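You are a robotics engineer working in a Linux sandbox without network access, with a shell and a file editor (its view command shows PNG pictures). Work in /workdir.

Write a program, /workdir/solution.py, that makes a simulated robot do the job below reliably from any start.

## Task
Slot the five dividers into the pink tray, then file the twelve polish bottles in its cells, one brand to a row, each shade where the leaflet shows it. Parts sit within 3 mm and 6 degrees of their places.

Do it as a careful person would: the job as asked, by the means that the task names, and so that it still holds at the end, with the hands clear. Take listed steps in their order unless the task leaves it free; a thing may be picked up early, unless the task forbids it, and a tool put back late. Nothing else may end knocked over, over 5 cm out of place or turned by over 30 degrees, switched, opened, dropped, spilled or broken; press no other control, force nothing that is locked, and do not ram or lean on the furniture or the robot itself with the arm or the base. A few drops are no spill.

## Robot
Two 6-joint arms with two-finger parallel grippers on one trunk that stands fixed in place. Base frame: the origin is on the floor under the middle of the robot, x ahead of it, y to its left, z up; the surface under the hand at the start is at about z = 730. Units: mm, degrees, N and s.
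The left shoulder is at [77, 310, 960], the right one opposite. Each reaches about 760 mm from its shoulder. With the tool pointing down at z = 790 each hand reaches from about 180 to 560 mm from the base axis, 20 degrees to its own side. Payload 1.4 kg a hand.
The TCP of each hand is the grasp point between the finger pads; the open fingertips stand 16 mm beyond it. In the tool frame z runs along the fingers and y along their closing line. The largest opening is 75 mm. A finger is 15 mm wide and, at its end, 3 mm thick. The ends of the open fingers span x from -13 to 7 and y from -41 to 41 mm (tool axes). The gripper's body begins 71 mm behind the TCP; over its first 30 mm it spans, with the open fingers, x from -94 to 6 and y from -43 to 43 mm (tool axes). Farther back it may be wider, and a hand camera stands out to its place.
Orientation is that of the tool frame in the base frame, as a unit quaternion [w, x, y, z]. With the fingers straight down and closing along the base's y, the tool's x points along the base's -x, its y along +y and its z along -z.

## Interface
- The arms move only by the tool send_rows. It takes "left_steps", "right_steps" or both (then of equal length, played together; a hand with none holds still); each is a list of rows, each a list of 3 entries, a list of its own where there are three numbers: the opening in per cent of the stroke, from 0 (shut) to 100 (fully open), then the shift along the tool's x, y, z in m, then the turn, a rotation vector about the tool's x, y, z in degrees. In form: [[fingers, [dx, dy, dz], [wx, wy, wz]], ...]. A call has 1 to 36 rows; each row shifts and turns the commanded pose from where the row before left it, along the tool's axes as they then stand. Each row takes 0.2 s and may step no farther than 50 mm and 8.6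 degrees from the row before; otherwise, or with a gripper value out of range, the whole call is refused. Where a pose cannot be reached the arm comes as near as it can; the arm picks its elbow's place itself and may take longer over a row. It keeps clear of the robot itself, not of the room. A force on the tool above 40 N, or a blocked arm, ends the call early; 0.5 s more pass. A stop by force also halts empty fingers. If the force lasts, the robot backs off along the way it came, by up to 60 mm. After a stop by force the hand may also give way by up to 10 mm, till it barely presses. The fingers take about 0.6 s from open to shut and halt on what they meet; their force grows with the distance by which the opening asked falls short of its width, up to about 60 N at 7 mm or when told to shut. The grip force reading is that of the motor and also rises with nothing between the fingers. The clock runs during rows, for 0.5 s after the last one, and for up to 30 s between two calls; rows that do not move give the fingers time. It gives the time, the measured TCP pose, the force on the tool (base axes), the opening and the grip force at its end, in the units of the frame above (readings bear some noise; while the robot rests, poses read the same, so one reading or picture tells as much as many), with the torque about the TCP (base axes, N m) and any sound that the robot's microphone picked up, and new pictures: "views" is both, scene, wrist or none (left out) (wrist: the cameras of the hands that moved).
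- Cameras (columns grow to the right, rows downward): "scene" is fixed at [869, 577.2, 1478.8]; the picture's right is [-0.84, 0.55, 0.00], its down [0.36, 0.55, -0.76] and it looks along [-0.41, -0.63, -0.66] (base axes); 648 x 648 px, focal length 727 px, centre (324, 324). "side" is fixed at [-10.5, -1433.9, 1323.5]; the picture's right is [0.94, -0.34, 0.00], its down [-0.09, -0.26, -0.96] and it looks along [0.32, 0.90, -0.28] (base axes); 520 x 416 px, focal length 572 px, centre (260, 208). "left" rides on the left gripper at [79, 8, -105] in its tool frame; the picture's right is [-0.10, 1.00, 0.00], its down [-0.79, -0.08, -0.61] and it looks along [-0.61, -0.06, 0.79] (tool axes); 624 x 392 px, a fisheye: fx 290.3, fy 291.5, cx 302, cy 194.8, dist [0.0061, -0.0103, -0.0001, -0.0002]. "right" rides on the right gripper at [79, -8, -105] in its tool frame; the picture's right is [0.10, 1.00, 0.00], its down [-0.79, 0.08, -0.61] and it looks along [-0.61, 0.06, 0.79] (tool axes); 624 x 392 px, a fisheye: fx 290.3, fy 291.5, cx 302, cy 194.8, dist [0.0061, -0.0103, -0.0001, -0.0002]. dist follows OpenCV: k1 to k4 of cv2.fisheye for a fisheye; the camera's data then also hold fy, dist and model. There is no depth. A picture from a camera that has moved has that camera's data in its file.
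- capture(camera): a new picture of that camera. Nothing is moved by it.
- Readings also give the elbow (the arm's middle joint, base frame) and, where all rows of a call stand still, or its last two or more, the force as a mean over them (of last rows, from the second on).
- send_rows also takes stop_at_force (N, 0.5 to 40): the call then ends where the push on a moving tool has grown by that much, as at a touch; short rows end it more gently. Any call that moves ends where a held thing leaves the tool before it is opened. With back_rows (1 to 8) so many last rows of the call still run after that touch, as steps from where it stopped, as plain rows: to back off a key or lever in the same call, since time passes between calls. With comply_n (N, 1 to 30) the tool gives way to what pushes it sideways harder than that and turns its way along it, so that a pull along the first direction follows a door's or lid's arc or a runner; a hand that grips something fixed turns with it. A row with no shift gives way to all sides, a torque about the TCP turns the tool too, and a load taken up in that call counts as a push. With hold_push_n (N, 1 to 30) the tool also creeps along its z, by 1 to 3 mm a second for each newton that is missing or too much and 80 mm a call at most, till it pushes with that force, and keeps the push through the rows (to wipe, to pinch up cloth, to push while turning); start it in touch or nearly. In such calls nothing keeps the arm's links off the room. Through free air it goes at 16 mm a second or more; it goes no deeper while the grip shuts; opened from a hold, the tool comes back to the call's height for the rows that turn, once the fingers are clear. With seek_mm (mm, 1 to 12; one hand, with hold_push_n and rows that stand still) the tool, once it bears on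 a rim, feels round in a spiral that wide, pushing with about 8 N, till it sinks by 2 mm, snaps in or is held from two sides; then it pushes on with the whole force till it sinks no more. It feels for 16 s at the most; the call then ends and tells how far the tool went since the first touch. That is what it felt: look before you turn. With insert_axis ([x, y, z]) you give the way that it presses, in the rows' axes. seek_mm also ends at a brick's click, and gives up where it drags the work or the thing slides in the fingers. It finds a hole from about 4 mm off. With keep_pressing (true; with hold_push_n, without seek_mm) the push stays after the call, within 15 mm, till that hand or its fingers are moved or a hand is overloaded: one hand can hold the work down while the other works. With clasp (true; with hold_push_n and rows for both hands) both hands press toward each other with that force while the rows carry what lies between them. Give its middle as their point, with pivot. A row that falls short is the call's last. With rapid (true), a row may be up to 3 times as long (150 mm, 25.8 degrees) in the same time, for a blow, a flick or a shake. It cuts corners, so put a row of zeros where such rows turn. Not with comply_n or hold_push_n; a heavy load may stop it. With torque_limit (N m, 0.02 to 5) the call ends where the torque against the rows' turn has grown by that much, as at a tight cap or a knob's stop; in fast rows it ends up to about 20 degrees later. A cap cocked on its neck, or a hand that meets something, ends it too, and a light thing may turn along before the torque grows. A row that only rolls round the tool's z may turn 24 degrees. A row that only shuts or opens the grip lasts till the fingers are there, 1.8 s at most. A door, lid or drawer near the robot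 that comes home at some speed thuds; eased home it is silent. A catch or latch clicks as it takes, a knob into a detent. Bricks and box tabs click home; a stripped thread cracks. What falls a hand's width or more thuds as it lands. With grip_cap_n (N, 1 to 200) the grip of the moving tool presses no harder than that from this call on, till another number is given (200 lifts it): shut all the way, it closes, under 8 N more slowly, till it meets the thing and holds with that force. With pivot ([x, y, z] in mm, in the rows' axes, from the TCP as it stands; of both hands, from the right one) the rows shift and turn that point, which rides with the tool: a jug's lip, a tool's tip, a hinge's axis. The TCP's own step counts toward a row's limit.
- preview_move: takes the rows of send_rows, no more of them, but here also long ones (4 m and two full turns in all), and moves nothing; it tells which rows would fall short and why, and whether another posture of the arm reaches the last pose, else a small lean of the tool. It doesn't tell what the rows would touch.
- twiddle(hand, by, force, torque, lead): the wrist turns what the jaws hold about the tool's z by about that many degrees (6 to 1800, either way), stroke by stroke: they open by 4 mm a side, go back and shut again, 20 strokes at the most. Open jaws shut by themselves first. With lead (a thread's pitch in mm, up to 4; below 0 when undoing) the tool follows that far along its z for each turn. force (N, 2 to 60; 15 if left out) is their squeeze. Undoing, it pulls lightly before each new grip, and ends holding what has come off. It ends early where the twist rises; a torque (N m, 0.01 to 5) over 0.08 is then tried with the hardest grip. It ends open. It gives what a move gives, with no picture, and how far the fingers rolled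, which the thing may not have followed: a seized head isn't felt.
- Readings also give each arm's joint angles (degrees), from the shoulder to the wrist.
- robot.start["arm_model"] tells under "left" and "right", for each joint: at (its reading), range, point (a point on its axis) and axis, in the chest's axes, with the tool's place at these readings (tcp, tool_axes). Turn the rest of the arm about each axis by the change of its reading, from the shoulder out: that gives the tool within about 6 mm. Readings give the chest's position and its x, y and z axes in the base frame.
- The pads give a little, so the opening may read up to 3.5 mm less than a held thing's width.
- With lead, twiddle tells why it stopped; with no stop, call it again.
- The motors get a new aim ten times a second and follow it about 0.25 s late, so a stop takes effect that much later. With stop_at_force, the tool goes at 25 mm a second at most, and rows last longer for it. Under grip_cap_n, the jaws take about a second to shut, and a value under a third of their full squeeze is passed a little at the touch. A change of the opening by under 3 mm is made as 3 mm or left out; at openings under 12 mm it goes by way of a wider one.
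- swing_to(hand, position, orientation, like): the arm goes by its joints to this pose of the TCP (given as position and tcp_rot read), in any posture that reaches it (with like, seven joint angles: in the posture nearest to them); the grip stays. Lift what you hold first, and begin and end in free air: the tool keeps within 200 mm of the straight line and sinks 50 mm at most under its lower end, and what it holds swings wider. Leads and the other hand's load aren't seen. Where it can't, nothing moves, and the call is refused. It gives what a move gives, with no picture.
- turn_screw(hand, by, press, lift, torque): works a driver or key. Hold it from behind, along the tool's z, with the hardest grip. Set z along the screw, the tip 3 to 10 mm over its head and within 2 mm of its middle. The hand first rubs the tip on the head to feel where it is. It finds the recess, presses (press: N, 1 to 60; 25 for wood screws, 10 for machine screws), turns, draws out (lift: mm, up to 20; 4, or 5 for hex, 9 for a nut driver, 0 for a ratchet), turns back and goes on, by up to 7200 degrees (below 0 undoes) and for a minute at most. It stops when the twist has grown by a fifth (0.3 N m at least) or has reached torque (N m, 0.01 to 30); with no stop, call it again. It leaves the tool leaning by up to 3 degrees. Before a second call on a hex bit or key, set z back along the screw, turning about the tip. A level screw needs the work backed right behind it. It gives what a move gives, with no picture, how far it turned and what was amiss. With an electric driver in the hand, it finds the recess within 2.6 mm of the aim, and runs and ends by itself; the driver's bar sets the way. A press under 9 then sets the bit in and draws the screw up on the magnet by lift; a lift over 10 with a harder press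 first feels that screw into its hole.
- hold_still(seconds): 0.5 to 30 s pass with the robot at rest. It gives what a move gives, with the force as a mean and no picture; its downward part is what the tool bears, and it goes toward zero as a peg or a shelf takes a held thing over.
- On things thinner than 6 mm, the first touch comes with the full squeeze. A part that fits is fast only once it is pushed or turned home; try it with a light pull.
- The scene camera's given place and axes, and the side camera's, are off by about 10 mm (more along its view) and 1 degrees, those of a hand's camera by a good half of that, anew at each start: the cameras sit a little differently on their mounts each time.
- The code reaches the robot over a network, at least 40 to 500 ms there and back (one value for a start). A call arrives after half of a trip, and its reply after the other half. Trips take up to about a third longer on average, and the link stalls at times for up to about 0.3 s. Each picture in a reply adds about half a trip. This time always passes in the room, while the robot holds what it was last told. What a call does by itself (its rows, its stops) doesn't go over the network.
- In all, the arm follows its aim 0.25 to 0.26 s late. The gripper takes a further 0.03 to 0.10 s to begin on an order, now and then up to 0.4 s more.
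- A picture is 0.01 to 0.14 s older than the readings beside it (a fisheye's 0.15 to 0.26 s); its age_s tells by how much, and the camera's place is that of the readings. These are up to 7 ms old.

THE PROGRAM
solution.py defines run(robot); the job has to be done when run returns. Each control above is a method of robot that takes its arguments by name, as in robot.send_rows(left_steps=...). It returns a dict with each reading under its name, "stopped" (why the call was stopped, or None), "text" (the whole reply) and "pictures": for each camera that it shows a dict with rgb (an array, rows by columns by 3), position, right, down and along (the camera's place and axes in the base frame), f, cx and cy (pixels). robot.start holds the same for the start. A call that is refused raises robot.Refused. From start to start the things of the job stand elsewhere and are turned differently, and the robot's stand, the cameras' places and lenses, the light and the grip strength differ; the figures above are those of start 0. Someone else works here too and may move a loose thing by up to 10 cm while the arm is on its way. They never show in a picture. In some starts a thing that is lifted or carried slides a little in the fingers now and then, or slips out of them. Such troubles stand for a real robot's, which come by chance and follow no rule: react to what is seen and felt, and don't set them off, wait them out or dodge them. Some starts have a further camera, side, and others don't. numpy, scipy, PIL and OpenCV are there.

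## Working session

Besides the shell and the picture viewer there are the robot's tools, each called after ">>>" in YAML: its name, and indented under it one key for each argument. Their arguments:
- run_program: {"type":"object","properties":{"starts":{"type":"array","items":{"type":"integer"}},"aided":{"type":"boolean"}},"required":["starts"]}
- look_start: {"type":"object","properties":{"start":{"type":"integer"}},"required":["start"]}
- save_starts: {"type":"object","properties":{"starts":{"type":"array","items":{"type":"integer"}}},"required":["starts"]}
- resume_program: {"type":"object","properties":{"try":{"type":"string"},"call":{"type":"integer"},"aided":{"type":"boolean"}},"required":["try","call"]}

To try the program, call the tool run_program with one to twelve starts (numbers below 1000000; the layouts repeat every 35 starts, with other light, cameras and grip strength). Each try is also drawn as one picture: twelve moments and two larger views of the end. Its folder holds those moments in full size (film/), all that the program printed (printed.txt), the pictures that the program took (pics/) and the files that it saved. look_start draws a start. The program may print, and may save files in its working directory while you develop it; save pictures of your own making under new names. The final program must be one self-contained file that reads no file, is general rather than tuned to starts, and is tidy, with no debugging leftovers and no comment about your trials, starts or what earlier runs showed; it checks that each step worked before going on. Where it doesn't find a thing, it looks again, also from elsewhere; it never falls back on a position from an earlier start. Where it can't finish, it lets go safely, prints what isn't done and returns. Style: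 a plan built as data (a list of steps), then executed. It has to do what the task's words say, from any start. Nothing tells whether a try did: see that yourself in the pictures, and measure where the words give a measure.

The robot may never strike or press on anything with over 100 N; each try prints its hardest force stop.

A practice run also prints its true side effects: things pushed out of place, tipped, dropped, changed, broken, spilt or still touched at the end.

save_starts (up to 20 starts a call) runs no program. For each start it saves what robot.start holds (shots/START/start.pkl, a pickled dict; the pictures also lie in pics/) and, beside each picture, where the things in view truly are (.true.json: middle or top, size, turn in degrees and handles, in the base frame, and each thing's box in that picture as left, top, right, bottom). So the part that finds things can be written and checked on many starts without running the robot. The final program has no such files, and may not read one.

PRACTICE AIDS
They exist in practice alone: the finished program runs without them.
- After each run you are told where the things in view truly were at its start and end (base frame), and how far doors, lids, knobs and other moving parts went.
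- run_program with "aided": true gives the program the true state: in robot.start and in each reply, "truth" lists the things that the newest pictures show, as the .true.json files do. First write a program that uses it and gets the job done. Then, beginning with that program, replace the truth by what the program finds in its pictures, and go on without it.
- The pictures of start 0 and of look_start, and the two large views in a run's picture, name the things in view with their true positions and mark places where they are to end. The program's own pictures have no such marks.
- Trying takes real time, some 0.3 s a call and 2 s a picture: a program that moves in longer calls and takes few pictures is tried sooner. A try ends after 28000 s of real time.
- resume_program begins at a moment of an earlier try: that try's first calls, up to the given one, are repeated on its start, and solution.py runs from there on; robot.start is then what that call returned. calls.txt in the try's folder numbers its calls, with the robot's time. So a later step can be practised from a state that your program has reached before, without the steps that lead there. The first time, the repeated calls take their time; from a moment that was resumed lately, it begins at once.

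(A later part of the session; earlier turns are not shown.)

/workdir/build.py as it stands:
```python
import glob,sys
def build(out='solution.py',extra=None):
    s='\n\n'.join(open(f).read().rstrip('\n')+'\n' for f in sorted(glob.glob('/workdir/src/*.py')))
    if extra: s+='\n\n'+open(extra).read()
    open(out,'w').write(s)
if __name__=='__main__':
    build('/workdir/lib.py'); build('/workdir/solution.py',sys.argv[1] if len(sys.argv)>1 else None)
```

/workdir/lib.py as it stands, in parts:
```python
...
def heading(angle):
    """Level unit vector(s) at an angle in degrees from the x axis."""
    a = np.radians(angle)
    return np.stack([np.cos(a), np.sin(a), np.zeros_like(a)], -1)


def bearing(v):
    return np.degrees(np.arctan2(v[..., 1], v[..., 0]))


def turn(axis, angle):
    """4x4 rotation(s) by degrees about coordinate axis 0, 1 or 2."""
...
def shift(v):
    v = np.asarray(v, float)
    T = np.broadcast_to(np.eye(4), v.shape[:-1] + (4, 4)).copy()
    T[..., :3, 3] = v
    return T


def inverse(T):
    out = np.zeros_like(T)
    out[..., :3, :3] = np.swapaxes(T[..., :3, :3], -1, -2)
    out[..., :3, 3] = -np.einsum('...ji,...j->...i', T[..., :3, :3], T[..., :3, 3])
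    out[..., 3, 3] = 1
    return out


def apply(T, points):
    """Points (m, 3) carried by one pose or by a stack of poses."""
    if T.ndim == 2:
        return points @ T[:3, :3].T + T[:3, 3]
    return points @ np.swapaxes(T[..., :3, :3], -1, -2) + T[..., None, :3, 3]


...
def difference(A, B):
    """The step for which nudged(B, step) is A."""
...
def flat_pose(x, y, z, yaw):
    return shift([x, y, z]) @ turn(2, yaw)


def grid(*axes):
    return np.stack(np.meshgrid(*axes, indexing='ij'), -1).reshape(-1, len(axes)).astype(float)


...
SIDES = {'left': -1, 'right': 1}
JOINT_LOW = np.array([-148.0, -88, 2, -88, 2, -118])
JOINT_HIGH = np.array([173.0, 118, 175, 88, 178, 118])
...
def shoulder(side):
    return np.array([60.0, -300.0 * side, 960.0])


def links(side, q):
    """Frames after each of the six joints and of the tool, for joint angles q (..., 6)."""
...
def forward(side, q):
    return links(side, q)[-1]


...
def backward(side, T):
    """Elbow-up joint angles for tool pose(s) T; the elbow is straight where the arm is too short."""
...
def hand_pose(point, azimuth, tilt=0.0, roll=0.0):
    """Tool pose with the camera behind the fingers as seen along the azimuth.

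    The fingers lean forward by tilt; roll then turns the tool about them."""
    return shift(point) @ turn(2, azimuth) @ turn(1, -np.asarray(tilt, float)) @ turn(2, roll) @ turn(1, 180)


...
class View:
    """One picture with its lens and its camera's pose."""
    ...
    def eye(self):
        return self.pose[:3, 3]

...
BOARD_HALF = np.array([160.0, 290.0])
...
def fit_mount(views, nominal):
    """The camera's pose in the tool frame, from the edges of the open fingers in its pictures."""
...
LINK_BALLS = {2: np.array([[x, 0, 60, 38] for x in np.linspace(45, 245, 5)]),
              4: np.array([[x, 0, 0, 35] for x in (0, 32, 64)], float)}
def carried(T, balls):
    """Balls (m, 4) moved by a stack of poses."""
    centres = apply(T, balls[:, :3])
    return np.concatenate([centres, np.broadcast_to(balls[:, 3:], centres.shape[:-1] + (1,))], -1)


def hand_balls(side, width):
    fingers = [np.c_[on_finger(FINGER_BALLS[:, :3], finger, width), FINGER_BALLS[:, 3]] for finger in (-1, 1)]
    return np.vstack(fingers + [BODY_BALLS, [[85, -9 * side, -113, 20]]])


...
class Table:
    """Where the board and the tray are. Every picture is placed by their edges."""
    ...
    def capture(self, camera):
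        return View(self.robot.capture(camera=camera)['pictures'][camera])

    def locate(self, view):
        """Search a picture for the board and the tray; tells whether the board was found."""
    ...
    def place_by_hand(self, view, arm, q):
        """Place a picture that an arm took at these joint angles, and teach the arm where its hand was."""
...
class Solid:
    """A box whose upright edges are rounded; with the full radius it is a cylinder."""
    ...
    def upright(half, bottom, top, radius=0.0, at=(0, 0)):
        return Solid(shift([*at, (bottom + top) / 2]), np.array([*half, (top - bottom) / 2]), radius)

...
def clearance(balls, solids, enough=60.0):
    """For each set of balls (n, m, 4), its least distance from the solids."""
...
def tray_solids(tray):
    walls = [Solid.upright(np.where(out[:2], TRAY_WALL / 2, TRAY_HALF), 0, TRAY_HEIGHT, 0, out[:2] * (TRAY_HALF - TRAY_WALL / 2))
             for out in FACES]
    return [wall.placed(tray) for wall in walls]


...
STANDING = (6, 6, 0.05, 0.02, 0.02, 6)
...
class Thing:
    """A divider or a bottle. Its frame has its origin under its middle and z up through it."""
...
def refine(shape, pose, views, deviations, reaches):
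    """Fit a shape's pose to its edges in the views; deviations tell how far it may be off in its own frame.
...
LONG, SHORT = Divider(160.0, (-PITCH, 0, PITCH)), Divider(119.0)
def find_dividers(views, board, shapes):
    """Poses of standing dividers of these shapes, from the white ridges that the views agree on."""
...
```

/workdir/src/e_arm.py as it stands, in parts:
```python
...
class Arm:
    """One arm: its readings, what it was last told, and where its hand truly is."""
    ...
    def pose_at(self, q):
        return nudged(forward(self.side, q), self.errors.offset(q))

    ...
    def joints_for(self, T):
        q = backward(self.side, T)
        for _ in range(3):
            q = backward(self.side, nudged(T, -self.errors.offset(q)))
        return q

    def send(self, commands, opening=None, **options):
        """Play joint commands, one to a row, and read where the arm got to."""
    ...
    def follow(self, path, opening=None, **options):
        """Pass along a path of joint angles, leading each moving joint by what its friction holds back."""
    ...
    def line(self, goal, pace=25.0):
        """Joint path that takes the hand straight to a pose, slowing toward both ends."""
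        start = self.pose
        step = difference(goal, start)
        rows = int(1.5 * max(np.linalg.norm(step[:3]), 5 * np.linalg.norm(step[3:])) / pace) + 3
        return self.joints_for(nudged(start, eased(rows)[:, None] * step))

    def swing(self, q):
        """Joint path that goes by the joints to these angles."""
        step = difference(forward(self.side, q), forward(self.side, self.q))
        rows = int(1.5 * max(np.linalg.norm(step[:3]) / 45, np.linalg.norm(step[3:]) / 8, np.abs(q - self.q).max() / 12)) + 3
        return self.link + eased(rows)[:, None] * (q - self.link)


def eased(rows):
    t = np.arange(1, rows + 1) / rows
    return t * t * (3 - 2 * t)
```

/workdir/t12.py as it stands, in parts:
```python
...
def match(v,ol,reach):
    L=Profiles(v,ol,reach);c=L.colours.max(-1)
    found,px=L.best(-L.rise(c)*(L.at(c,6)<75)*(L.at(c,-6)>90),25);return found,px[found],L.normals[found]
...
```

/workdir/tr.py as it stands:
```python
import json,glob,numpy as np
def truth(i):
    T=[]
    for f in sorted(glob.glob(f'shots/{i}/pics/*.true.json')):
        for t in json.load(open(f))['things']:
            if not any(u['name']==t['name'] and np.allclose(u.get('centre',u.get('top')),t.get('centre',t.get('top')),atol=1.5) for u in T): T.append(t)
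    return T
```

```bash
cd /workdir && cat > src/m_space.py <<'E'
# ---------------------------------------------------------------- planning

SAFE_LOW, SAFE_HIGH = JOINT_LOW + [3, 3, 22, 3, 3, 3], JOINT_HIGH - 3
HOVER = 36.0
TRAVEL_ROOM = 14.0


def strain(q):
    """Cost of joint angles near their limits, infinite beyond them."""
    slack = np.minimum(q - SAFE_LOW, SAFE_HIGH - q)
    cost = (np.exp(-np.maximum(slack, 0) / [6, 6, 16, 6, 6, 6]) * [2, 2, 4, 2, 2, 2]).sum(-1)
    return np.where(slack.min(-1) < 0, np.inf, cost)


def raised(T, height):
    return shift(height * Z) @ T


def room(arm, q, width, solids, load=()):
    """Least distance from the solids of an arm at joint angles q (n, 6), with balls that it carries."""
    frames, tool = links(arm.side, q), arm.pose_at(q)
    correction = tool @ inverse(frames[-1])
    balls = [carried(correction @ frames[k], balls) for k, balls in LINK_BALLS.items()]
    balls.append(carried(tool, np.vstack([hand_balls(arm.side, width), *load])))
    return clearance(np.concatenate(balls, 1), solids)


def route(arm, goal, width, solids, load=()):
    """Joint angles to pass through on a free way to the goal, or None."""
    ends = np.array([arm.link, goal])
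    end_points, end_room = forward(arm.side, ends)[:, :3, 3], room(arm, ends, width, solids, load)
    free = {}

    def is_free(a, b):
        key = (a.tobytes(), b.tobytes())
        if key not in free:
            q = np.linspace(a, b, int(np.abs(b - a).max() / 1.5) + 2)
            apart = np.linalg.norm(forward(arm.side, q)[:, None, :3, 3] - end_points, axis=-1)
            needed = np.minimum((end_room - 2 + 0.1 * apart).min(1), TRAVEL_ROOM)
            free[key] = all((room(arm, q[k::3], width, solids, load) >= needed[k::3]).all() for k in range(min(3, len(q))))
        return free[key]

    def detours(q):
        pose = forward(arm.side, q)
        inward = -heading(bearing(pose[:3, 3] - shoulder(arm.side)))
        up, back = grid([0, 25, 55, 90, 140], [0, 25, 60, 120]).T[:, 1:, None]
        joints = backward(arm.side, shift(up * Z + back * inward) @ pose)
        return [q, *joints[np.isfinite(strain(joints))]]

    ways = [(ends[0], a, b, ends[1]) for a in detours(ends[0]) for b in detours(ends[1])]
    lengths = np.linalg.norm(np.diff(forward(arm.side, np.array(ways))[..., :3, 3], axis=1), axis=-1).sum(1)
    for k in np.argsort(lengths):
        start, a, b, end = ways[k]
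        if is_free(start, a) and is_free(b, end) and is_free(a, b):
            return [q for before, q in zip(ways[k], ways[k][1:]) if np.any(q != before)]
    return None


@dataclass
class Move:
    """How a thing gets somewhere: by which arm, with the tool where in its frame, and to which pose."""
    arm: Arm
    grip: np.ndarray
    target: np.ndarray
    cost: float


def station_costs(arm, tools, width, solids, wanted):
    """Cost of working at each tool pose and of hovering over it; only the wanted ones are examined."""
    q = arm.joints_for(np.stack([tools, raised(tools, HOVER)]))
    cost = np.where(wanted, strain(q).mean(0), np.inf)
    for batch in np.array_split(np.flatnonzero(np.isfinite(cost)), 1 + np.isfinite(cost).sum() // 200):
        if len(batch):
            least = np.minimum(*(room(arm, level[batch], width, solids) for level in q))
            cost[batch] += np.where(least < 1.5, np.inf, 8 * np.exp(-least / 4))
    return cost


def choose_move(arms, thing, targets, solids):
    """The easiest way to carry a thing to one of the targets, or None."""
    grips, grip_costs = thing.shape.grips()
    moves = []
    for arm in arms:
        picks = grip_costs + station_costs(arm, thing.pose @ grips, thing.shape.opening, solids, True)
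        for target in targets:
            costs = picks + station_costs(arm, target @ grips, thing.shape.opening, solids, np.isfinite(picks))
            moves.append(Move(arm, grips[costs.argmin()], target, costs.min()))
    best = min(moves, key=lambda move: move.cost)
    return best if np.isfinite(best.cost) else None
E
python3 - <<'E'
s=open('/workdir/src/e_arm.py').read()
a=s.index('    def swing');b=s.index('def eased')
s=s[:a]+'''    def swing(self, stations):
        """Joint path that goes by the joints through these angles, slowing at each."""
        path = [self.link]
        for q in stations:
            step = difference(forward(self.side, q), forward(self.side, path[-1]))
            rows = max(np.linalg.norm(step[:3]) / 45, np.linalg.norm(step[3:]) / 8, np.abs(q - path[-1]).max() / 12)
            path += list(path[-1] + eased(int(1.5 * rows) + 3)[:, None] * (q - path[-1]))
        return path


'''+s[b:]
open('/workdir/src/e_arm.py','w').write(s)
E
cat > rec.py <<'E'
import pickle,cv2,numpy as np
class Rec:
    """records every call; pictures as png-coded bytes"""
    def __init__(s,robot):
        s.r=robot;s.start=robot.start;s.Refused=robot.Refused;s.f=open('calls.pkl','wb');s.n=0;s.put('start',{},s.start)
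    def put(s,name,kw,r):
        r=dict(r);r['pictures']={k:dict(p,rgb=cv2.imencode('.png',p['rgb'])[1]) for k,p in (r.get('pictures') or {}).items()}
        pickle.dump((name,kw,r),s.f);s.f.flush();s.last=r
    def __getattr__(s,name):
        def call(**kw):
            r=getattr(s.r,name)(**kw);s.n+=1;s.put(name,kw,r)
            if r.get('stopped') or 'out of reach' in r['text']: print('CALL',s.n,r.get('stopped'),r['text'][-200:] if not r.get('stopped') else '')
            return r
        return call
def calls(path):
    f=open(path,'rb')
    while True:
        try: name,kw,r=pickle.load(f)
        except EOFError: return
        for p in r['pictures'].values(): p['rgb']=cv2.imdecode(p['rgb'],1)
        yield name,kw,r
E
cat > x_div.py <<'E'
import sys;sys.path.insert(0,'/workdir')
from rec import Rec
np.set_printoptions(precision=1,suppress=True,linewidth=200)
def run(robot):
    robot=Rec(robot);F=open('log.txt','w')
    def log(*a): print(robot.n,*a,file=F,flush=True)
    tb=Table(robot);arms=[Arm(robot,h) for h in SIDES];tb.locate(View(robot.start['pictures']['scene']))
    V=[]
    park={a:backward(a.side,hand_pose([260,-420*a.side,960],0)) for a in arms}
    for a in arms:
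        raw=[]
        for p,az,t in(([-150,-230*a.side,240],15*a.side,10),([-100,-120*a.side,190],35*a.side,5),([-190,-60*a.side,170],80*a.side,5)):
            a.follow(a.swing([backward(a.side,hand_pose(apply(tb.board,np.array(p,float)),az,t))]));raw.append((tb.capture(a.name),a.link))
        a.mount=fit_mount([v for v,q in raw],a.mount)
        for v,q in raw: V.append(tb.place_by_hand(v,a,q));log('survey',v.placed,v.match,difference(v.tool,forward(a.side,q)))
        a.follow(a.swing([park[a]]))
    shapes=[LONG]*2+[SHORT]*3
    D=[Thing('d',s,p) for s,p in zip(shapes,find_dividers(V,tb.board,shapes))]
    for d in D: d.pose=refine(d.shape,d.pose,V,STANDING,(5,3,2))[0]
    o=np.array(min(t['centre'] for t in robot.start['truth'] if t['name']=='long divider'))
    off=tb.board[:3,3]-[o[0]+125,o[1]-85,736]
    fixed=[Solid(shift([500,0,630]),np.array([600,900,100.])),Solid(tb.board@shift(-5*Z),np.r_[BOARD_HALF,5])]+[Solid.upright((18,18),730,822,18,np.array(t['centre'][:2])+off[:2]) for t in robot.start['truth'] if 'bottle' in t['name']]
    slots=[flat_pose(x,0,3,90) for x in(20.5,-20.5)]+[flat_pose(0,y,3,0) for y in(0,41,-41)]
    def look(a,tag):
        p=a.pose;v=tb.look(a);log(tag,'jump',difference(v.tool,p),'%.2f %.2f'%(v.match['board'].share,v.match['tray'].share),'tray',difference(tb.tray,tb.board)[[0,1,5]],'F',np.array(a.last[a.name+'_wrist_force']));return v
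    Arm.last=None
    rd=Arm.read
    def read(s,r): rd(s,r);s.last=r
    Arm.read=read
    prev=None
    for d,slot in zip(D,slots):
        S=fixed+tray_solids(tb.tray)+[s for e in D if e is not d for s in e.solids]
        m=choose_move(arms,d,[tb.tray@slot@turn(2,k) for k in(0,180)],S)
        if m is None: print('no move');continue
        a=m.arm;slot=inverse(tb.tray)@m.target
        if prev not in(None,a): prev.follow(prev.swing(route(prev,park[prev],14,S)))
        prev=a
        log('MOVE',a.name,m.cost,m.grip[:3,3],m.grip[:3,2],a.joints_for(m.target@m.grip))
        def rel(T,G): return difference(inverse(G)@T,np.eye(4))
        goal=raised(d.pose@m.grip,HOVER)
        a.follow(a.swing(route(a,a.joints_for(goal),14,S+d.solids)),14);log('hover err',rel(a.pose,goal))
        v=look(a,'hover');p,mt=refine(d.shape,d.pose,[v],STANDING,(4,2,1));log('refined',rel(p,d.pose),mt);d.pose=p
        a.follow(a.line(d.pose@m.grip,8));log('grasp err',rel(a.pose,d.pose@m.grip))
        v=look(a,'grasp');log('grasp err seen',rel(v.tool,d.pose@m.grip))
        a.send([a.q]*4,0);log('width',a.width,a.last[a.name+'_finger_force'])
        v=look(a,'closed');p,mt=refine(d.shape,d.pose,[v],(2,2,.05,.02,.02,1),(3,1.5,1));log('after closing',rel(p,d.pose),mt);hold=inverse(v.tool)@p;log('hold',rel(hold,inverse(m.grip)))
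        def inhand(tag):
            nonlocal hold
            v=look(a,tag);p,mt=refine(d.shape,v.tool@hold,[v],(3,1.5,.05,.02,.02,1),(3,1.5,1));h=inverse(v.tool)@p;log('  in hand change',rel(h,hold),mt);hold=h;return p
        a.follow(a.line(raised(a.pose,HOVER),8));inhand('lifted')
        load=[carried(hold,s.balls()) for s in d.shape.solids]
        aim=lambda h:raised(tb.tray@slot,h)@inverse(hold)
        a.follow(a.swing(route(a,a.joints_for(aim(46)),2,S,load)));p=inhand('over');log('  ERR',rel(p,raised(tb.tray@slot,46)))
        for k in range(4):
            a.follow(a.line(aim(29),3));log('  read err',rel(a.pose@hold,raised(tb.tray@slot,29)));p=inhand('near');e=rel(p,raised(tb.tray@slot,29));log('  ERR',e)
            if abs(e[0])<.7 and abs(e[1])+abs(np.radians(e[5]))*d.shape.length/2<1.1 or k==3: break
            a.follow(a.line(aim(44),8))
        for h in(19,-2):
            a.follow(a.line(aim(h),3));p=inhand('down');log('  ERR',h,rel(p,tb.tray@slot))
        a.send([a.q]*3,14);a.follow(a.line(raised(a.pose,HOVER),8))
        v=look(a,'after');d.pose,mt=refine(d.shape,tb.tray@slot,[v],(3,3,3,.1,2,2),(4,2,1));log('RESULT',rel(d.pose,tb.tray@slot),mt)
        print(a.name,k,e,rel(p,tb.tray@slot))
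    a.follow(a.swing(route(a,park[a],14,S)))
E
python3 build.py x_div.py; python3 - <<'E'
from tr import truth
import numpy as np
print({i:[round(v) for v in min(t['centre'] for t in truth(i) if t['name']=='long divider')[:2]] for i in range(35)})
E
```

```text
{0: [370, 70], 1: [370, 70], 2: [220, 220], 3: [220, 70], 4: [270, 20], 5: [320, 20], 6: [420, 120], 7: [370, 120], 8: [270, 70], 9: [270, 120], 10: [370, 70], 11: [270, 220], 12: [370, 70], 13: [370, 70], 14: [320, 20], 15: [270, 170], 16: [270, 170], 17: [220, 20], 18: [320, 220], 19: [320, 170], 20: [270, 120], 21: [370, 170], 22: [270, 120], 23: [320, 220], 24: [320, 120], 25: [270, 170], 26: [220, 70], 27: [370, 20], 28: [370, 20], 29: [320, 220], 30: [370, 120], 31: [370, 120], 32: [320, 70], 33: [270, 120], 34: [320, 120]}
```

>>> run_program:
  starts: [0,4,2,24]
  aided: true

```text
start 0: the program ran to its end; ended at 283 s after 154 calls; force stops 0; side effects: none; picture: runs/009_start0/film.png
truly, at the start (base frame, mm): long divider middle [370.0, 70.0, 749.0], turned -90.0 degrees; long divider middle [407.0, 70.0, 749.0], turned -90.0 degrees; short divider middle [357.0, -100.0, 749.0], turned -90.0 degrees; short divider middle [390.0, -100.0, 749.0], turned -90.0 degrees; short divider middle [423.0, -100.0, 749.0], turned -90.0 degrees; polish bottle middle [672.0, -161.0, 770.0], turned 2.0 degrees; polish bottle middle [560.0, 125.0, 776.0], turned -5.0 degrees; polish bottle middle [553.0, -283.0, 776.0], turned -115.0 degrees; polish bottle middle [533.0, 198.0, 776.0], turned 99.0 degrees; polish bottle middle [470.0, 150.0, 778.0], turned -104.0 degrees; polish bottle middle [364.0, -259.0, 778.0], turned 21.0 degrees; polish bottle middle [561.0, 252.0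, 778.0], turned -1.0 degrees; polish bottle middle [362.0, -206.0, 778.0], turned 114.0 degrees; polish bottle middle [644.0, -226.0, 772.0], turned -128.0 degrees; polish bottle middle [470.0, 225.0, 772.0], turned -83.0 degrees; polish bottle middle [578.0, -226.0, 772.0], turned -130.0 degrees
truly, at the end (base frame, mm): long divider middle [599.0, -14.0, 755.0], turned -91.0 degrees; long divider middle [556.0, -23.0, 755.0], turned -92.0 degrees; short divider middle [569.0, -16.0, 758.0], turned -27.0 degrees; short divider middle [389.0, -99.0, 749.0], turned -90.0 degrees; short divider middle [566.0, 15.0, 770.0], turned -5.0 degrees; polish bottle middle [672.0, -161.0, 770.0], turned 2.0 degrees; polish bottle middle [560.0, 125.0, 776.0], turned -5.0 degrees; polish bottle middle [552.0, -283.0, 776.0], turned -115.0 degrees; polish bottle middle [533.0, 198.0, 776.0], turned 99.0 degrees; polish bottle middle [470.0, 150.0, 778.0], turned -104.0 degrees; polish bottle middle [363.0, -259.0, 778.0], turned 21.0 degrees; polish bottle middle [561.0, 252.0, 778.0], turned -1.0 degrees; polish bottle middle [361.0, -206.0, 778.0], turned 114.0 degrees; polish bottle middle [643.0, -226.0, 772.0], turned -127.0 degrees; polish bottle middle [470.0, 225.0, 772.0], turned -83.0 degrees; polish bottle middle [577.0, -226.0, 772.0], turned -130.0 degrees
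right 3 [-2.   2.1 -1.5  0.2  0.1 -0.2] [ 5.4 -4.4 21.8 -1.4 -3.7  1.3]
right 3 [-1.8  4.6 -3.7  0.8  0.3  0.2] [-2.5  3.7 24.5  0.5 -0.4  0.1]
left 3 [ 3.  -0.9  0.7 -0.2 -0.2 -0.1] [-6.6  4.  30.7  1.3  2.  -0.1]
left 2 [-0.  -0.6  0.5 -0.2  0.2  0.4] [-0.1  0.3 21.9  1.1  2.9 -0.2]
right 3 [-3.1 -1.1 -2.3 -0.   0.2 -0.2] [-7.  -1.5 -3.6 -0.7  1.2 -0.6]

start 4: the program ran to its end; ended at 267 s after 146 calls; force stops 0; side effects: none; picture: runs/009_start4/film.png
truly, at the start (base frame, mm): long divider middle [270.0, 20.0, 749.0], turned -90.0 degrees; long divider middle [307.0, 20.0, 749.0], turned -90.0 degrees; short divider middle [257.0, -150.0, 749.0], turned -90.0 degrees; short divider middle [290.0, -150.0, 749.0], turned -90.0 degrees; short divider middle [323.0, -150.0, 749.0], turned -90.0 degrees; polish bottle middle [440.0, -230.0, 776.0], turned -90.0 degrees; polish bottle middle [516.0, 86.0, 776.0], turned 31.0 degrees; polish bottle middle [441.0, -318.0, 776.0], turned -104.0 degrees; polish bottle middle [510.0, 153.0, 776.0], turned -39.0 degrees; polish bottle middle [370.0, 100.0, 778.0], turned -104.0 degrees; polish bottle middle [302.0, -351.0, 778.0], turned -53.0 degrees; polish bottle middle [533.0, 216.0, 778.0], turned 22.0 degrees; polish bottle middle [491.0, -411.0, 742.0], turned -180.0 degrees; polish bottle middle [615.0, -322.0, 743.0], turned -155.0 degrees; polish bottle middle [391.0, 157.0, 772.0], turned 72.0 degrees; polish bottle middle [536.0, -239.0, 772.0], turned -38.0 degrees
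truly, at the end (base frame, mm): long divider middle [466.0, -67.0, 753.0], turned -90.0 degrees; long divider middle [426.0, -68.0, 753.0], turned -90.0 degrees; short divider middle [445.0, -110.0, 770.0], turned 179.0 degrees; short divider middle [446.0, -27.0, 753.0], turned -180.0 degrees; short divider middle [446.0, -68.0, 753.0], turned -180.0 degrees; polish bottle middle [439.0, -230.0, 776.0], turned -90.0 degrees; polish bottle middle [515.0, 86.0, 776.0], turned 31.0 degrees; polish bottle middle [440.0, -318.0, 776.0], turned -104.0 degrees; polish bottle middle [509.0, 153.0, 776.0], turned -39.0 degrees; polish bottle middle [369.0, 100.0, 778.0], turned -104.0 degrees; polish bottle middle [301.0, -351.0, 778.0], turned -53.0 degrees; polish bottle middle [532.0, 216.0, 778.0], turned 22.0 degrees; polish bottle middle [491.0, -411.0, 742.0], turned -180.0 degrees; polish bottle middle [615.0, -322.0, 743.0], turned -155.0 degrees; polish bottle middle [390.0, 157.0, 772.0], turned 72.0 degrees; polish bottle middle [535.0, -239.0, 772.0], turned -38.0 degrees
right 3 [-1.   2.1 -3.   0.6  0.2 -0.1] [-1.   0.2  0.   0.2  0.6  0. ]
right 0 [-0.4  0.4 -4.8  0.5  0.2  0.1] [-0.9 -0.1  1.2  0.8  0.3  0.1]
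right 3 [-2.7 -1.4 -3.6 -0.3  0.3  0. ] [ 0.4  0.2  1.  -0.3  0.   0.1]
right 3 [-2.3 -1.1 -4.9 -0.5  0.7 -0.1] [-0.   0.5  1.3 -0.4  0.6 -0. ]
right 3 [-2.  -2.3 -2.7 -0.3  0.3 -0.1] [-1.5 -1.8 26.1 -0.1  0.  -0.1]

start 2: the program ran to its end; ended at 268 s after 156 calls; force stops 1, the hardest at 44 N; side effects: none; picture: runs/009_start2/film.png
truly, at the start (base frame, mm): long divider middle [220.0, 220.0, 749.0], turned -90.0 degrees; long divider middle [257.0, 220.0, 749.0], turned -90.0 degrees; short divider middle [207.0, 50.0, 749.0], turned -90.0 degrees; short divider middle [240.0, 50.0, 749.0], turned -90.0 degrees; short divider middle [273.0, 50.0, 749.0], turned -90.0 degrees; polish bottle middle [445.0, -12.0, 776.0], turned 51.0 degrees; polish bottle middle [577.0, 307.0, 746.0], turned -110.0 degrees; polish bottle middle [425.0, -92.0, 776.0], turned -11.0 degrees; polish bottle middle [491.0, 364.0, 776.0], turned 137.0 degrees; polish bottle middle [299.0, 217.0, 778.0], turned -130.0 degrees; polish bottle middle [248.0, -184.0, 772.0], turned 98.0 degrees; polish bottle middle [301.0, 354.0, 778.0], turned -80.0 degrees; polish bottle middle [261.0, -71.0, 778.0], turned 6.0 degrees; polish bottle middle [576.0, -105.0, 743.0], turned -124.0 degrees; polish bottle middle [299.0, 414.0, 772.0], turned -140.0 degrees; polish bottle middle [564.0, -63.0, 743.0], turned -108.0 degrees
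truly, at the end (base frame, mm): long divider middle [220.0, 220.0, 749.0], turned -90.0 degrees; long divider middle [443.0, 95.0, 762.0], turned -173.0 degrees; short divider middle [479.0, 115.0, 764.0], turned 4.0 degrees; short divider middle [510.0, 80.0, 741.0], turned -86.0 degrees; short divider middle [481.0, 82.0, 755.0], turned 4.0 degrees; polish bottle middle [451.0, -28.0, 776.0], turned 22.0 degrees; polish bottle middle [577.0, 307.0, 746.0], turned -110.0 degrees; polish bottle middle [425.0, -92.0, 776.0], turned -11.0 degrees; polish bottle middle [491.0, 364.0, 776.0], turned 137.0 degrees; polish bottle middle [340.0, 148.0, 748.0], turned 64.0 degrees; polish bottle middle [248.0, -184.0, 772.0], turned 98.0 degrees; polish bottle middle [301.0, 354.0, 778.0], turned -80.0 degrees; polish bottle middle [261.0, -71.0, 778.0], turned 6.0 degrees; polish bottle middle [576.0, -105.0, 743.0], turned -124.0 degrees; polish bottle middle [299.0, 414.0, 772.0], turned -140.0 degrees; polish bottle middle [564.0, -63.0, 743.0], turned -108.0 degrees
left 3 [ 3.6  3.8 -3.   0.7 -0.3  0.2] [ 3.8  3.3  1.4  0.8 -0.3  0.2]
CALL 45 stopped in row 9 (left hand): the force on the tool passed its limit at 44 N (the readings are from after the stop); the commanded pose is now the measured one 
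left 3 [ 2.5  1.8 -4.8  0.3 -0.1  0. ] [ 2.5  4.8 -8.   0.  -0.2  0. ]
left 3 [ 3.5 -2.3 -4.9 -0.1 -0.2  0.1] [ 2.3 -2.4  4.6 -0.   0.1  0.1]
CALL 101 None 1]
left joints allow a turn about the tool's z of: [0.0, -20.0]
chest position: [-0.1, -0.2, 960.0]
chest axes: [[1.0, 0.0, 0.0], [0.0, 1.0, 0.0], [0.0, 0.0, 1.0]]
stops so far: 1, the hardest at 44 N
left 3 [ 6.5 -3.9  4.2 -0.1 -0.2  0.1] [ 4.6 -1.9 19.4  0.6  0.1  0.4]
right 3 [ 0.9 -4.6 -1.9 -0.7 -0.   0.3] [12.8  3.3 26.4  1.1 -3.2  0.2]

start 24: the program ran to its end; ended at 287 s after 141 calls; force stops 0; side effects: none; picture: runs/009_start24/film.png
truly, at the start (base frame, mm): long divider middle [320.0, 120.0, 749.0], turned -90.0 degrees; long divider middle [357.0, 120.0, 749.0], turned -90.0 degrees; short divider middle [307.0, -50.0, 749.0], turned -90.0 degrees; short divider middle [340.0, -50.0, 749.0], turned -90.0 degrees; short divider middle [373.0, -50.0, 749.0], turned -90.0 degrees; polish bottle middle [498.0, -226.0, 776.0], turned 119.0 degrees; polish bottle middle [584.0, 176.0, 776.0], turned -50.0 degrees; polish bottle middle [644.0, -138.0, 770.0], turned -58.0 degrees; polish bottle middle [497.0, 314.0, 776.0], turned 113.0 degrees; polish bottle middle [456.0, 173.0, 778.0], turned 28.0 degrees; polish bottle middle [425.0, -250.0, 778.0], turned -48.0 degrees; polish bottle middle [594.0, 252.0, 778.0], turned -146.0 degrees; polish bottle middle [610.0, -314.0, 772.0], turned 69.0 degrees; polish bottle middle [577.0, -226.0, 772.0], turned -166.0 degrees; polish bottle middle [377.0, 264.0, 772.0], turned 48.0 degrees; polish bottle middle [589.0, -129.0, 772.0], turned 100.0 degrees
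truly, at the end (base frame, mm): long divider middle [319.0, 120.0, 749.0], turned -90.0 degrees; long divider middle [479.0, 37.0, 753.0], turned -90.0 degrees; short divider middle [307.0, -50.0, 749.0], turned -90.0 degrees; short divider middle [500.0, 77.0, 753.0], turned 0.0 degrees; short divider middle [500.0, 37.0, 753.0], turned 0.0 degrees; polish bottle middle [498.0, -226.0, 776.0], turned 119.0 degrees; polish bottle middle [584.0, 176.0, 776.0], turned -50.0 degrees; polish bottle middle [644.0, -138.0, 770.0], turned -58.0 degrees; polish bottle middle [497.0, 314.0, 776.0], turned 113.0 degrees; polish bottle middle [456.0, 173.0, 778.0], turned 28.0 degrees; polish bottle middle [425.0, -250.0, 778.0], turned -48.0 degrees; polish bottle middle [594.0, 252.0, 778.0], turned -146.0 degrees; polish bottle middle [610.0, -314.0, 772.0], turned 69.0 degrees; polish bottle middle [577.0, -226.0, 772.0], turned -166.0 degrees; polish bottle middle [377.0, 264.0, 772.0], turned 48.0 degrees; polish bottle middle [589.0, -129.0, 772.0], turned 100.0 degrees
left 1 [-0.5 -0.1  0.4  0.1 -0.1 -0.1] [ 0.9  2.1 -5.3  0.8 -0.5 -0.1]
left 0 [-0.3  0.3 -3.8  0.1 -0.3 -0.3] [ 0.7  0.4  1.4  0.6 -0.1 -0. ]
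left 3 [ 1.9 -1.6 -3.5 -0.2 -0.4 -0.1] [-0.3  0.1  1.2 -0.2 -0.5 -0.1]
left 3 [ 2.5 -2.3 -2.3 -0.1 -0.5 -0. ] [ 1.7 -2.4 26.  -0.  -0.5 -0.1]
right 3 [-1.5 -2.7 -3.3 -0.2  0.4  0.2] [-3.4 -4.7 -0.9 -0.6  1.   0.3]
```

```bash
cd /workdir && cut -c1-150 runs/009_start4/log.txt | head -90; python3 - <<'E'
from rec import calls
for i,(n,kw,r) in enumerate(calls('runs/009_start2/calls.pkl')):
    if i in(101,): print(r['text'][:900])
E
```

```text
6 survey True {'board': Match(found=np.int64(203), expected=np.int64(249)), 'tray': Match(found=np.int64(114), expected=np.int64(163))} [-3.8 -6.7  2.
6 survey True {'board': Match(found=np.int64(138), expected=np.int64(180)), 'tray': Match(found=np.int64(83), expected=np.int64(163))} [-5.2 -6.2 -0.6
6 survey True {'board': Match(found=np.int64(78), expected=np.int64(118)), 'tray': Match(found=np.int64(138), expected=np.int64(201))} [-6.8 -6.4  1.1
13 survey True {'board': Match(found=np.int64(191), expected=np.int64(237)), 'tray': Match(found=np.int64(129), expected=np.int64(162))} [-2.6 -4.2  2
13 survey True {'board': Match(found=np.int64(151), expected=np.int64(192)), 'tray': Match(found=np.int64(152), expected=np.int64(191))} [-0.  -1.1  2
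13 survey True {'board': Match(found=np.int64(94), expected=np.int64(133)), 'tray': Match(found=np.int64(166), expected=np.int64(210))} [ 0.1  1.2  1.
14 MOVE right 1.0344198924537036 [-22.8   0.   28. ] [ 0.1  0.  -1. ] [ 29.1  58.7  66.2  54.1  83.8 -58.4]
15 hover err [-3.9 -0.5  2.1  0.1 -0.6 -0.3]
16 hover jump [ 0.1 -2.  -2.3 -0.3 -0.3  0. ] 0.56 0.87 tray [59.6  0.9  0. ] F [-2.7 -3.4 -0.1]
16 refined [ 0.2  0.2 -0.   0.   0.  -0.2] Match(found=np.int64(77), expected=np.int64(80))
17 grasp err [ 4.   2.5  2.6 -0.4  0.7  0. ]
18 grasp jump [-0.8  0.5 -0.7 -0.1 -0.2  0. ] 0.52 0.88 tray [58.9  0.5 -0.2] F [-1.  -1.   1.8]
18 grasp err seen [ 3.6  3.3  3.4 -0.2  0.7 -0. ]
19 width 1.6 56.0
20 closed jump [ 0.8 -0.3 -0.4 -0.  -0.2 -0.1] 0.54 0.89 tray [58.7  0.1 -0.3] F [ 0.2 -0.6 -0.4]
20 after closing [-0.3  0.2 -0.  -0.  -0.  -0. ] Match(found=np.int64(17), expected=np.int64(17))
20 hold [ 3.8  0.   3.7  0.4 -0.8 -0.1]
22 lifted jump [-0.5  0.1 -0.2 -0.1 -0.   0. ] 0.57 0.87 tray [59.4  0.5 -0.2] F [ 0.4 -0.7 -2.8]
22   in hand change [ 0.  -0.1 -0.   0.   0.  -0.1] Match(found=np.int64(16), expected=np.int64(17))
24 over jump [ 1.5  0.9 -2.1 -0.1  0.8  0.2] 0.71 0.67 tray [61.2 -0.1  0. ] F [-7.1 -2.4  1.4]
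24   in hand change [-0.  0.  0. -0. -0.  0.] Match(found=np.int64(17), expected=np.int64(17))
24   ERR [ 1.1 -1.6 -2.1  0.7  0.3  0. ]
25   read err [-0.6  2.6 -3.3  0.5  0.3 -0.1]
26 near jump [ 1.5  0.7 -0.8 -0.1  0.3 -0. ] 0.70 0.66 tray [61.3 -0.4  0.1] F [1.4 0.  2.6]
26   in hand change [ 0.1  0.1  0.  -0.   0.   0. ] Match(found=np.int64(17), expected=np.int64(17))
26   ERR [ 0.4  1.4 -4.1  0.9  0.4 -0.1]
28   read err [-1.2  1.7 -3.4  0.4  0.1 -0. ]
29 near jump [ 0.3  0.5 -0.2 -0.1  0.2  0.1] 0.69 0.67 tray [61.3 -0.7  0.1] F [-0.1  0.   2.7]
29   in hand change [-0. -0. -0.  0. -0. -0.] Match(found=np.int64(17), expected=np.int64(17))
29   ERR [-0.4  1.4 -3.7  0.6  0.2  0. ]
31   read err [-1.3  2.5 -2.8  0.5  0.2 -0. ]
32 near jump [ 0.3  0.2 -0.1 -0.1  0.2 -0.1] 0.70 0.66 tray [61.3 -0.8  0.1] F [0.7 0.7 1.9]
32   in hand change [-0. -0. -0.  0. -0. -0.] Match(found=np.int64(17), expected=np.int64(17))
32   ERR [-1.   2.3 -2.8  0.7  0.3 -0.1]
34   read err [-1.1  2.4 -2.8  0.4  0.2 -0. ]
35 near jump [ 0.2  0.1 -0.2 -0.1  0.1 -0. ] 0.69 0.68 tray [61.2 -0.9  0.1] F [ 0.4 -0.2  2.9]
35   in hand change [ 0. -0.  0.  0.  0. -0.] Match(found=np.int64(17), expected=np.int64(17))
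35   ERR [-1.   2.1 -3.   0.6  0.2 -0.1]
37 down jump [-0.1  0.1  0.5 -0.1  0.1 -0. ] 0.69 0.67 tray [61.3 -0.9  0.1] F [-5.8 -3.3  5.8]
37   in hand change [ 0.1  0.   0.  -0.   0.  -0. ] Match(found=np.int64(17), expected=np.int64(17))
37   ERR 19 [-0.9  2.  25.9  0.6  0.3 -0.2]
39 down jump [-0.4  0.4  0.1 -0.1 -0.   0.1] 0.70 0.71 tray [60.5 -1.4  0.1] F [-0.5 -0.1  4.7]
39   in hand change [-0.2 -0.  -0.   0.  -0.   0. ] Match(found=np.int64(17), expected=np.int64(17))
39   ERR -2 [-1.   0.4  0.   0.2  0.6  0.1]
42 after jump [-0.3  0.  -0.2 -0.   0.1  0.1] 0.69 0.63 tray [60.3 -1.4  0.2] F [ 0.7  0.2 -2.3]
42 RESULT [-0.7  0.1 -0.5 -0.   0.2 -0. ] Match(found=np.int64(80), expected=np.int64(80))
42 MOVE right 0.8099755391584157 [-22.8   0.   28. ] [ 0.1  0.  -1. ] [ 31.8  49.8  82.3  46.2  84.  -55.8]
43 hover err [ 2.3  2.1  2.  -0.5  0.4 -0.2]
44 hover jump [-0.3 -0.4  0.1  0.1 -0.  -0. ] 0.56 0.90 tray [58.3  0.1 -0.1] F [ 4.   2.6 -0.3]
44 refined [-0.1  0.1 -0.   0.   0.  -0.3] Match(found=np.int64(54), expected=np.int64(70))
45 grasp err [ 4.6  2.3  3.7 -0.4  0.8 -0.1]
46 grasp jump [-1.3  0.2 -0.4  0.1 -0.1 -0. ] 0.57 0.86 tray [57.6 -0.  -0.1] F [ 0.4 -0.1  1.9]
46 grasp err seen [ 4.4  3.6  4.2 -0.4  0.7 -0. ]
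47 width 1.9 55.9
48 closed jump [ 0.8 -0.3 -0.4  0.1 -0.2 -0.2] 0.60 0.89 tray [57.5 -0.1 -0.2] F [-1.1 -2.2  1. ]
48 after closing [ 0.2  0.5  0.  -0.   0.  -0.1] Match(found=np.int64(16), expected=np.int64(16))
48 hold [ 4.3  0.   4.8  0.2 -0.6 -0. ]
50 lifted jump [ 0.8 -0.8 -0.   0.  -0.  -0.1] 0.58 0.91 tray [58.1  0.1 -0.1] F [ 0.6  1.1 -2.1]
50   in hand change [ 0. -0. -0.  0.  0. -0.] Match(found=np.int64(5), expected=np.int64(16))
52 over jump [1.2 0.3 0.  0.2 0.2 0.1] 0.67 0.66 tray [60.4 -0.2  0.3] F [-4.9 -2.3  0.2]
52   in hand change [ 0.   0.1  0.  -0.   0.  -0. ] Match(found=np.int64(16), expected=np.int64(16))
52   ERR [ 1.9 -1.7 -1.1  0.1  0.  -0.2]
53   read err [-1.   1.6 -5.2  0.3  0.2  0.1]
54 near jump [1.1 0.3 0.3 0.  0.2 0. ] 0.65 0.70 tray [60.1 -0.5  0.3] F [0.7 1.6 1.1]
54   in hand change [ 0. -0. -0.  0.  0. -0.] Match(found=np.int64(16), expected=np.int64(16))
54   ERR [-0.4  0.4 -4.8  0.5  0.2  0.1]
56 down jump [ 0.7  0.2 -0.2  0.   0.2 -0. ] 0.66 0.81 tray [58.9 -0.8  0.2] F [-1.5 -0.2  1. ]
56   in hand change [-0. -0. -0.  0.  0. -0.] Match(found=np.int64(16), expected=np.int64(16))
56   ERR 19 [-1.1  0.3 15.1  0.6  0.2  0.1]
58 down jump [0.6 0.2 0.6 0.  0.1 0.1] 0.67 0.87 tray [57.7 -1.   0.2] F [-2.3 -3.   5.2]
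58   in hand change [ 0. -0. -0.  0.  0. -0.] Match(found=np.int64(16), expected=np.int64(16))
58   ERR -2 [-0.9  0.3  1.2  0.8  0.3  0.1]
61 after jump [ 0.  -0.  -0.1 -0.   0.2  0.1] 0.65 0.66 tray [57.3 -0.9  0.2] F [ 6.7  4.3 -2.9]
61 RESULT [-0.3  0.1  0.2 -0.  -0.1  0.1] Match(found=np.int64(80), expected=np.int64(80))
61 MOVE right 2.4335608525269015 [-3.8  0.  27.7] [ 0.3  0.  -1. ] [30.1 48.9 84.1 35.1 95.7 31.6]
62 hover err [ 2.2  1.9  0.5 -0.4  0.1 -0. ]
63 hover jump [-0.7 -0.5  1.  -0.1 -0.1  0. ] 0.48 0.70 tray [56.2 -0.4  0.1] F [ 3.1  2.7 -2.6]
63 refined [-0.4 -0.1 -0.   0.   0.  -0.1] Match(found=np.int64(52), expected=np.int64(53))
64 grasp err [ 2.5  4.   3.8 -1.   0.6  0.1]
65 grasp jump [-0.9 -0.2 -0.4 -0.1 -0.2 -0.1] 0.10 0.81 tray [54.7 -0.3  0.2] F [ 1.2 -0.3  1.9]
65 grasp err seen [ 2.8  4.9  4.2 -0.8  0.6  0.1]
66 width 1.6 55.9
67 closed jump [-0.6 -0.2 -0.6 -0.1 -0.3 -0. ] 0.13 0.81 tray [54.4 -0.1  0.3] F [-1.6 -1.4  0.5]
67 after closing [ 1.   1.2  0.  -0.   0.  -0. ] Match(found=np.int64(15), expected=np.int64(15))
67 hold [ 2.3 -0.1  4.9  0.1 -0.6 -0.2]
69 lifted jump [ 0.6 -0.4 -0.  -0.1 -0.1  0. ] 0.50 0.68 tray [56.4  0.3  0.1] F [ 0.9 -0.3 -2.4]
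69   in hand change [-0.   0.1  0.  -0.  -0.   0.2] Match(found=np.int64(12), expected=np.int64(15))
71 over jump [ 0.7  1.  -0.9  0.  -0.2 -0.1] 0.43 0.78 tray [56.9  0.9  0.1] F [-5.1 -4.   0.3]
71   in hand change [ 0.   0.1  0.  -0.   0.   0. ] Match(found=np.int64(15), expected=np.int64(15))
71   ERR [ 2.7  2.4 -1.6 -0.2 -0.3  0.1]
time_s: 168.9
left_position: [203.2, 55.0, 768.0]
left_tcp_rot: [0.12, 0.715, 0.675, -0.138]
left_wrist_force: [-0.3, 0.4, 2.1]
left_wrist_torque: [0.13, 0.04, -0.05]
left_width: 13.6
left_finger_force: 0.0
left_joint angles: [57.1, 17.2, 0.0, 139.9, 6.2, 77.1, -34.3]
left_elbow: [113.0, 218.0, 1212.0]
left hand out of reach, approached as far as the arm can: row 7 (row 7: the arm would meet the robot's body; short by 4.0 mm and 0.0 degrees)
right_position: [253.2, -422.9, 961.3]
right_tcp_rot: [-0.006, 0.0, 1.0, -0.009]
right_wrist_force: [0.7, -0.2, 0.4]
right_wrist_torque: [-0.03, 0.03, 0.02]
right_width: 75.1
right_finger_force: 0.1
right_joint angles: [-26.7, -0.7, 0.0, 109.7, 71.2, 91.2, -26.7]
right_elbow: [74.8, -308.0, 1224.1]
left joints allow a turn about the tool's z of: [0.0, -20.0]
chest position: [-0.1, -0.2, 960.0]
chest axes: [[1.0, 0.0, 0.0], [0.0, 1.0, 0.0], [0.0, 0.0,
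```

```bash
cd /workdir && cat > ja.py <<'E'
from lib import *
from rec import calls
from scipy.spatial.transform import Rotation as Rot
np.set_printoptions(precision=2,suppress=True,linewidth=200)
def rpose(r,h):
    T=shift(r[h+'_position']);T[:3,:3]=Rot.from_quat(np.roll(r[h+'_tcp_rot'],-1)).as_matrix();return T
class Rb:
    def __init__(s,st): s.start=st
def moves(path):
    """per call: hand, commanded joints per row, reading before, after"""
    C=calls(path);st=next(C)[2];A={h:Arm(Rb(st),h) for h in SIDES};cmd={h:forward(A[h].side,A[h].q) for h in SIDES}
    for i,(n,kw,r) in enumerate(C,1):
        if n!='send_rows': continue
        for h in SIDES:
            if h+'_steps' not in kw: continue
            a=A[h];Q=[backward(a.side,cmd[h])]
            for g,d,w in kw[h+'_steps']:
                M=shift(np.array(d)*1000);M[:3,:3]=Rot.from_rotvec(w,degrees=True).as_matrix();cmd[h]=cmd[h]@M;Q.append(backward(a.side,cmd[h]))
            q0=a.q.copy();a.read(r)
            if r['stopped'] or 'out of reach' in r['text']: return
            yield dict(i=i,h=h,Q=np.array(Q),q0=q0,q1=a.q.copy(),r=r)
if __name__=='__main__':
    import sys
    for m in moves(sys.argv[1]):
        if 14<m['i']<62: print(m['i'],m['h'][0],len(m['Q']),'moved',m['q1']-m['q0'],'lag',m['Q'][-1]-m['q1'])
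E
python3 ja.py runs/009_start4/calls.pkl; cat plot.py
```

```text
15 r 22 moved [ 82.38  34.01  -6.91 -31.12  -5.29  -6.4 ] lag [ 0.1   0.65 -0.68  0.05 -0.25 -0.33]
17 r 11 moved [ 0.11  4.37  2.25 -5.33  0.39  0.6 ] lag [ 0.25  0.8   0.47 -0.71  0.5   0.42]
19 r 5 moved [-0.1  -0.03 -0.05 -0.2   0.5  -0.2 ] lag [ 0.1   0.03  0.05  0.2  -0.5   0.2 ]
21 r 11 moved [-0.36 -4.57 -2.14  6.3  -0.07 -0.11] lag [-0.17 -1.12 -0.73  0.92  0.07  0.11]
23 r 17 moved [-26.76  20.68 -39.55  21.    -0.92 -26.99] lag [-0.17  0.47  0.14  0.1  -0.68 -0.24]
25 r 12 moved [ 0.44  0.73  3.   -3.65  0.19  0.41] lag [ 0.19  0.71  0.82 -0.77 -0.19  0.21]
27 r 8 moved [-0.41 -1.32 -1.85  2.46  0.   -0.51] lag [-0.25 -1.67  0.02  0.29 -0.   -0.21]
28 r 12 moved [ 0.1   0.77  2.82 -3.22 -0.    0.3 ] lag [-0.1   0.84  0.53 -0.4   0.    0.43]
30 r 8 moved [ 0.   -1.17 -2.43  2.9   0.    0.  ] lag [-0.   -1.44 -0.07  0.41 -0.   -0.  ]
31 r 12 moved [ 0.04  0.89  2.77 -2.92 -0.01  0.01] lag [-0.04  0.96  0.48 -0.58  0.01 -0.01]
33 r 8 moved [ 0.04 -0.88 -2.75  2.84  0.02 -0.01] lag [-0.04 -1.54  0.07  0.38 -0.02  0.01]
34 r 12 moved [ 0.03  0.83  2.86 -2.96 -0.01  0.01] lag [-0.03  0.93  0.53 -0.57  0.01 -0.01]
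36 r 8 moved [ 0.01  0.17 -0.15  0.06  0.1  -0.01] lag [-0.01  1.53  1.56 -2.32 -0.1   0.01]
38 r 18 moved [ 0.05  2.43  1.51 -4.11  0.32 -0.2 ] lag [-0.05  1.15  1.23 -1.42 -0.32 -0.43]
40 r 4 moved [ 0.03 -0.07  0.22 -0.19  0.09  0.  ] lag [-0.03  0.07 -0.22  0.19 -0.09 -0.  ]
41 r 11 moved [-0.01 -2.92 -3.    5.71  0.01  0.  ] lag [ 0.01 -1.46 -0.24  0.61 -0.01 -0.  ]
43 r 12 moved [ 22.48 -16.2   29.6  -14.3   -0.79  22.5 ] lag [ 0.27 -1.22  0.63 -0.76 -0.37  0.64]
45 r 11 moved [-0.02  4.55  2.2  -6.37  0.47  0.41] lag [ 0.02  0.66  0.42 -0.62  0.41  0.57]
47 r 5 moved [-0.12 -0.03 -0.03 -0.31  0.31 -0.  ] lag [ 0.12  0.03  0.03  0.31 -0.31  0.  ]
49 r 11 moved [-0.08 -3.93 -2.45  6.2  -0.01 -0.1 ] lag [ 0.08 -1.51 -0.33  0.66  0.01  0.1 ]
51 r 14 moved [-19.86   6.71 -14.72   9.08  -0.57 -19.91] lag [-0.29  0.26  0.19  0.29 -0.75 -0.36]
53 r 13 moved [-0.11  1.53  2.4  -3.62 -0.1  -0.5 ] lag [-0.28  0.54  0.6  -0.2  -0.55 -0.31]
55 r 7 moved [ 0.15  0.66  1.   -1.58  0.08  0.11] lag [-0.15  0.71  0.65 -0.53 -0.08  0.53]
57 r 13 moved [ 0.23  1.58  0.76 -2.13 -0.01  0.2 ] lag [ 0.28  1.15  1.42 -1.96  0.01  0.45]
59 r 4 moved [-0.14 -0.05 -0.4   0.23  0.02  0.  ] lag [ 0.14  0.05  0.4  -0.23 -0.02 -0.  ]
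60 r 11 moved [-0.13 -3.17 -3.76  6.42 -0.09 -0.1 ] lag [ 0.13 -1.62  0.52  0.2   0.09  0.1 ]
import numpy as np,cv2
COL=[(0,0,220),(0,160,0),(220,0,0),(0,160,220),(200,0,200),(0,0,0),(160,160,0)]
def plot(series,w=420,h=300,title='',line=True):
    im=np.full((h,w,3),255,np.uint8);X=np.concatenate([s[0] for s in series]);Y=np.concatenate([s[1] for s in series])
    x0,x1,y0,y1=X.min(),X.max()+1e-9,Y.min(),Y.max()+1e-9
    f=lambda x,y:(int(45+(x-x0)/(x1-x0)*(w-55)),int(h-20-(y-y0)/(y1-y0)*(h-40)))
    for y in np.linspace(y0,y1,5): cv2.line(im,f(x0,y),f(x1,y),(225,225,225));cv2.putText(im,'%.2f'%y,(0,f(x0,y)[1]+4),0,.35,(0,0,0))
    for x in np.linspace(x0,x1,5): cv2.line(im,f(x,y0),f(x,y1),(225,225,225));cv2.putText(im,'%.1f'%x,(f(x,y0)[0]-14,h-5),0,.35,(0,0,0))
    for k,(a,b) in enumerate(series):
        p=[f(u,v) for u,v in zip(a,b)]
        for i,q in enumerate(p):
            cv2.circle(im,q,2,COL[k%7],-1)
            if i and line: cv2.line(im,p[i-1],q,COL[k%7])
    cv2.putText(im,title,(60,12),0,.45,(0,0,0));return im
```

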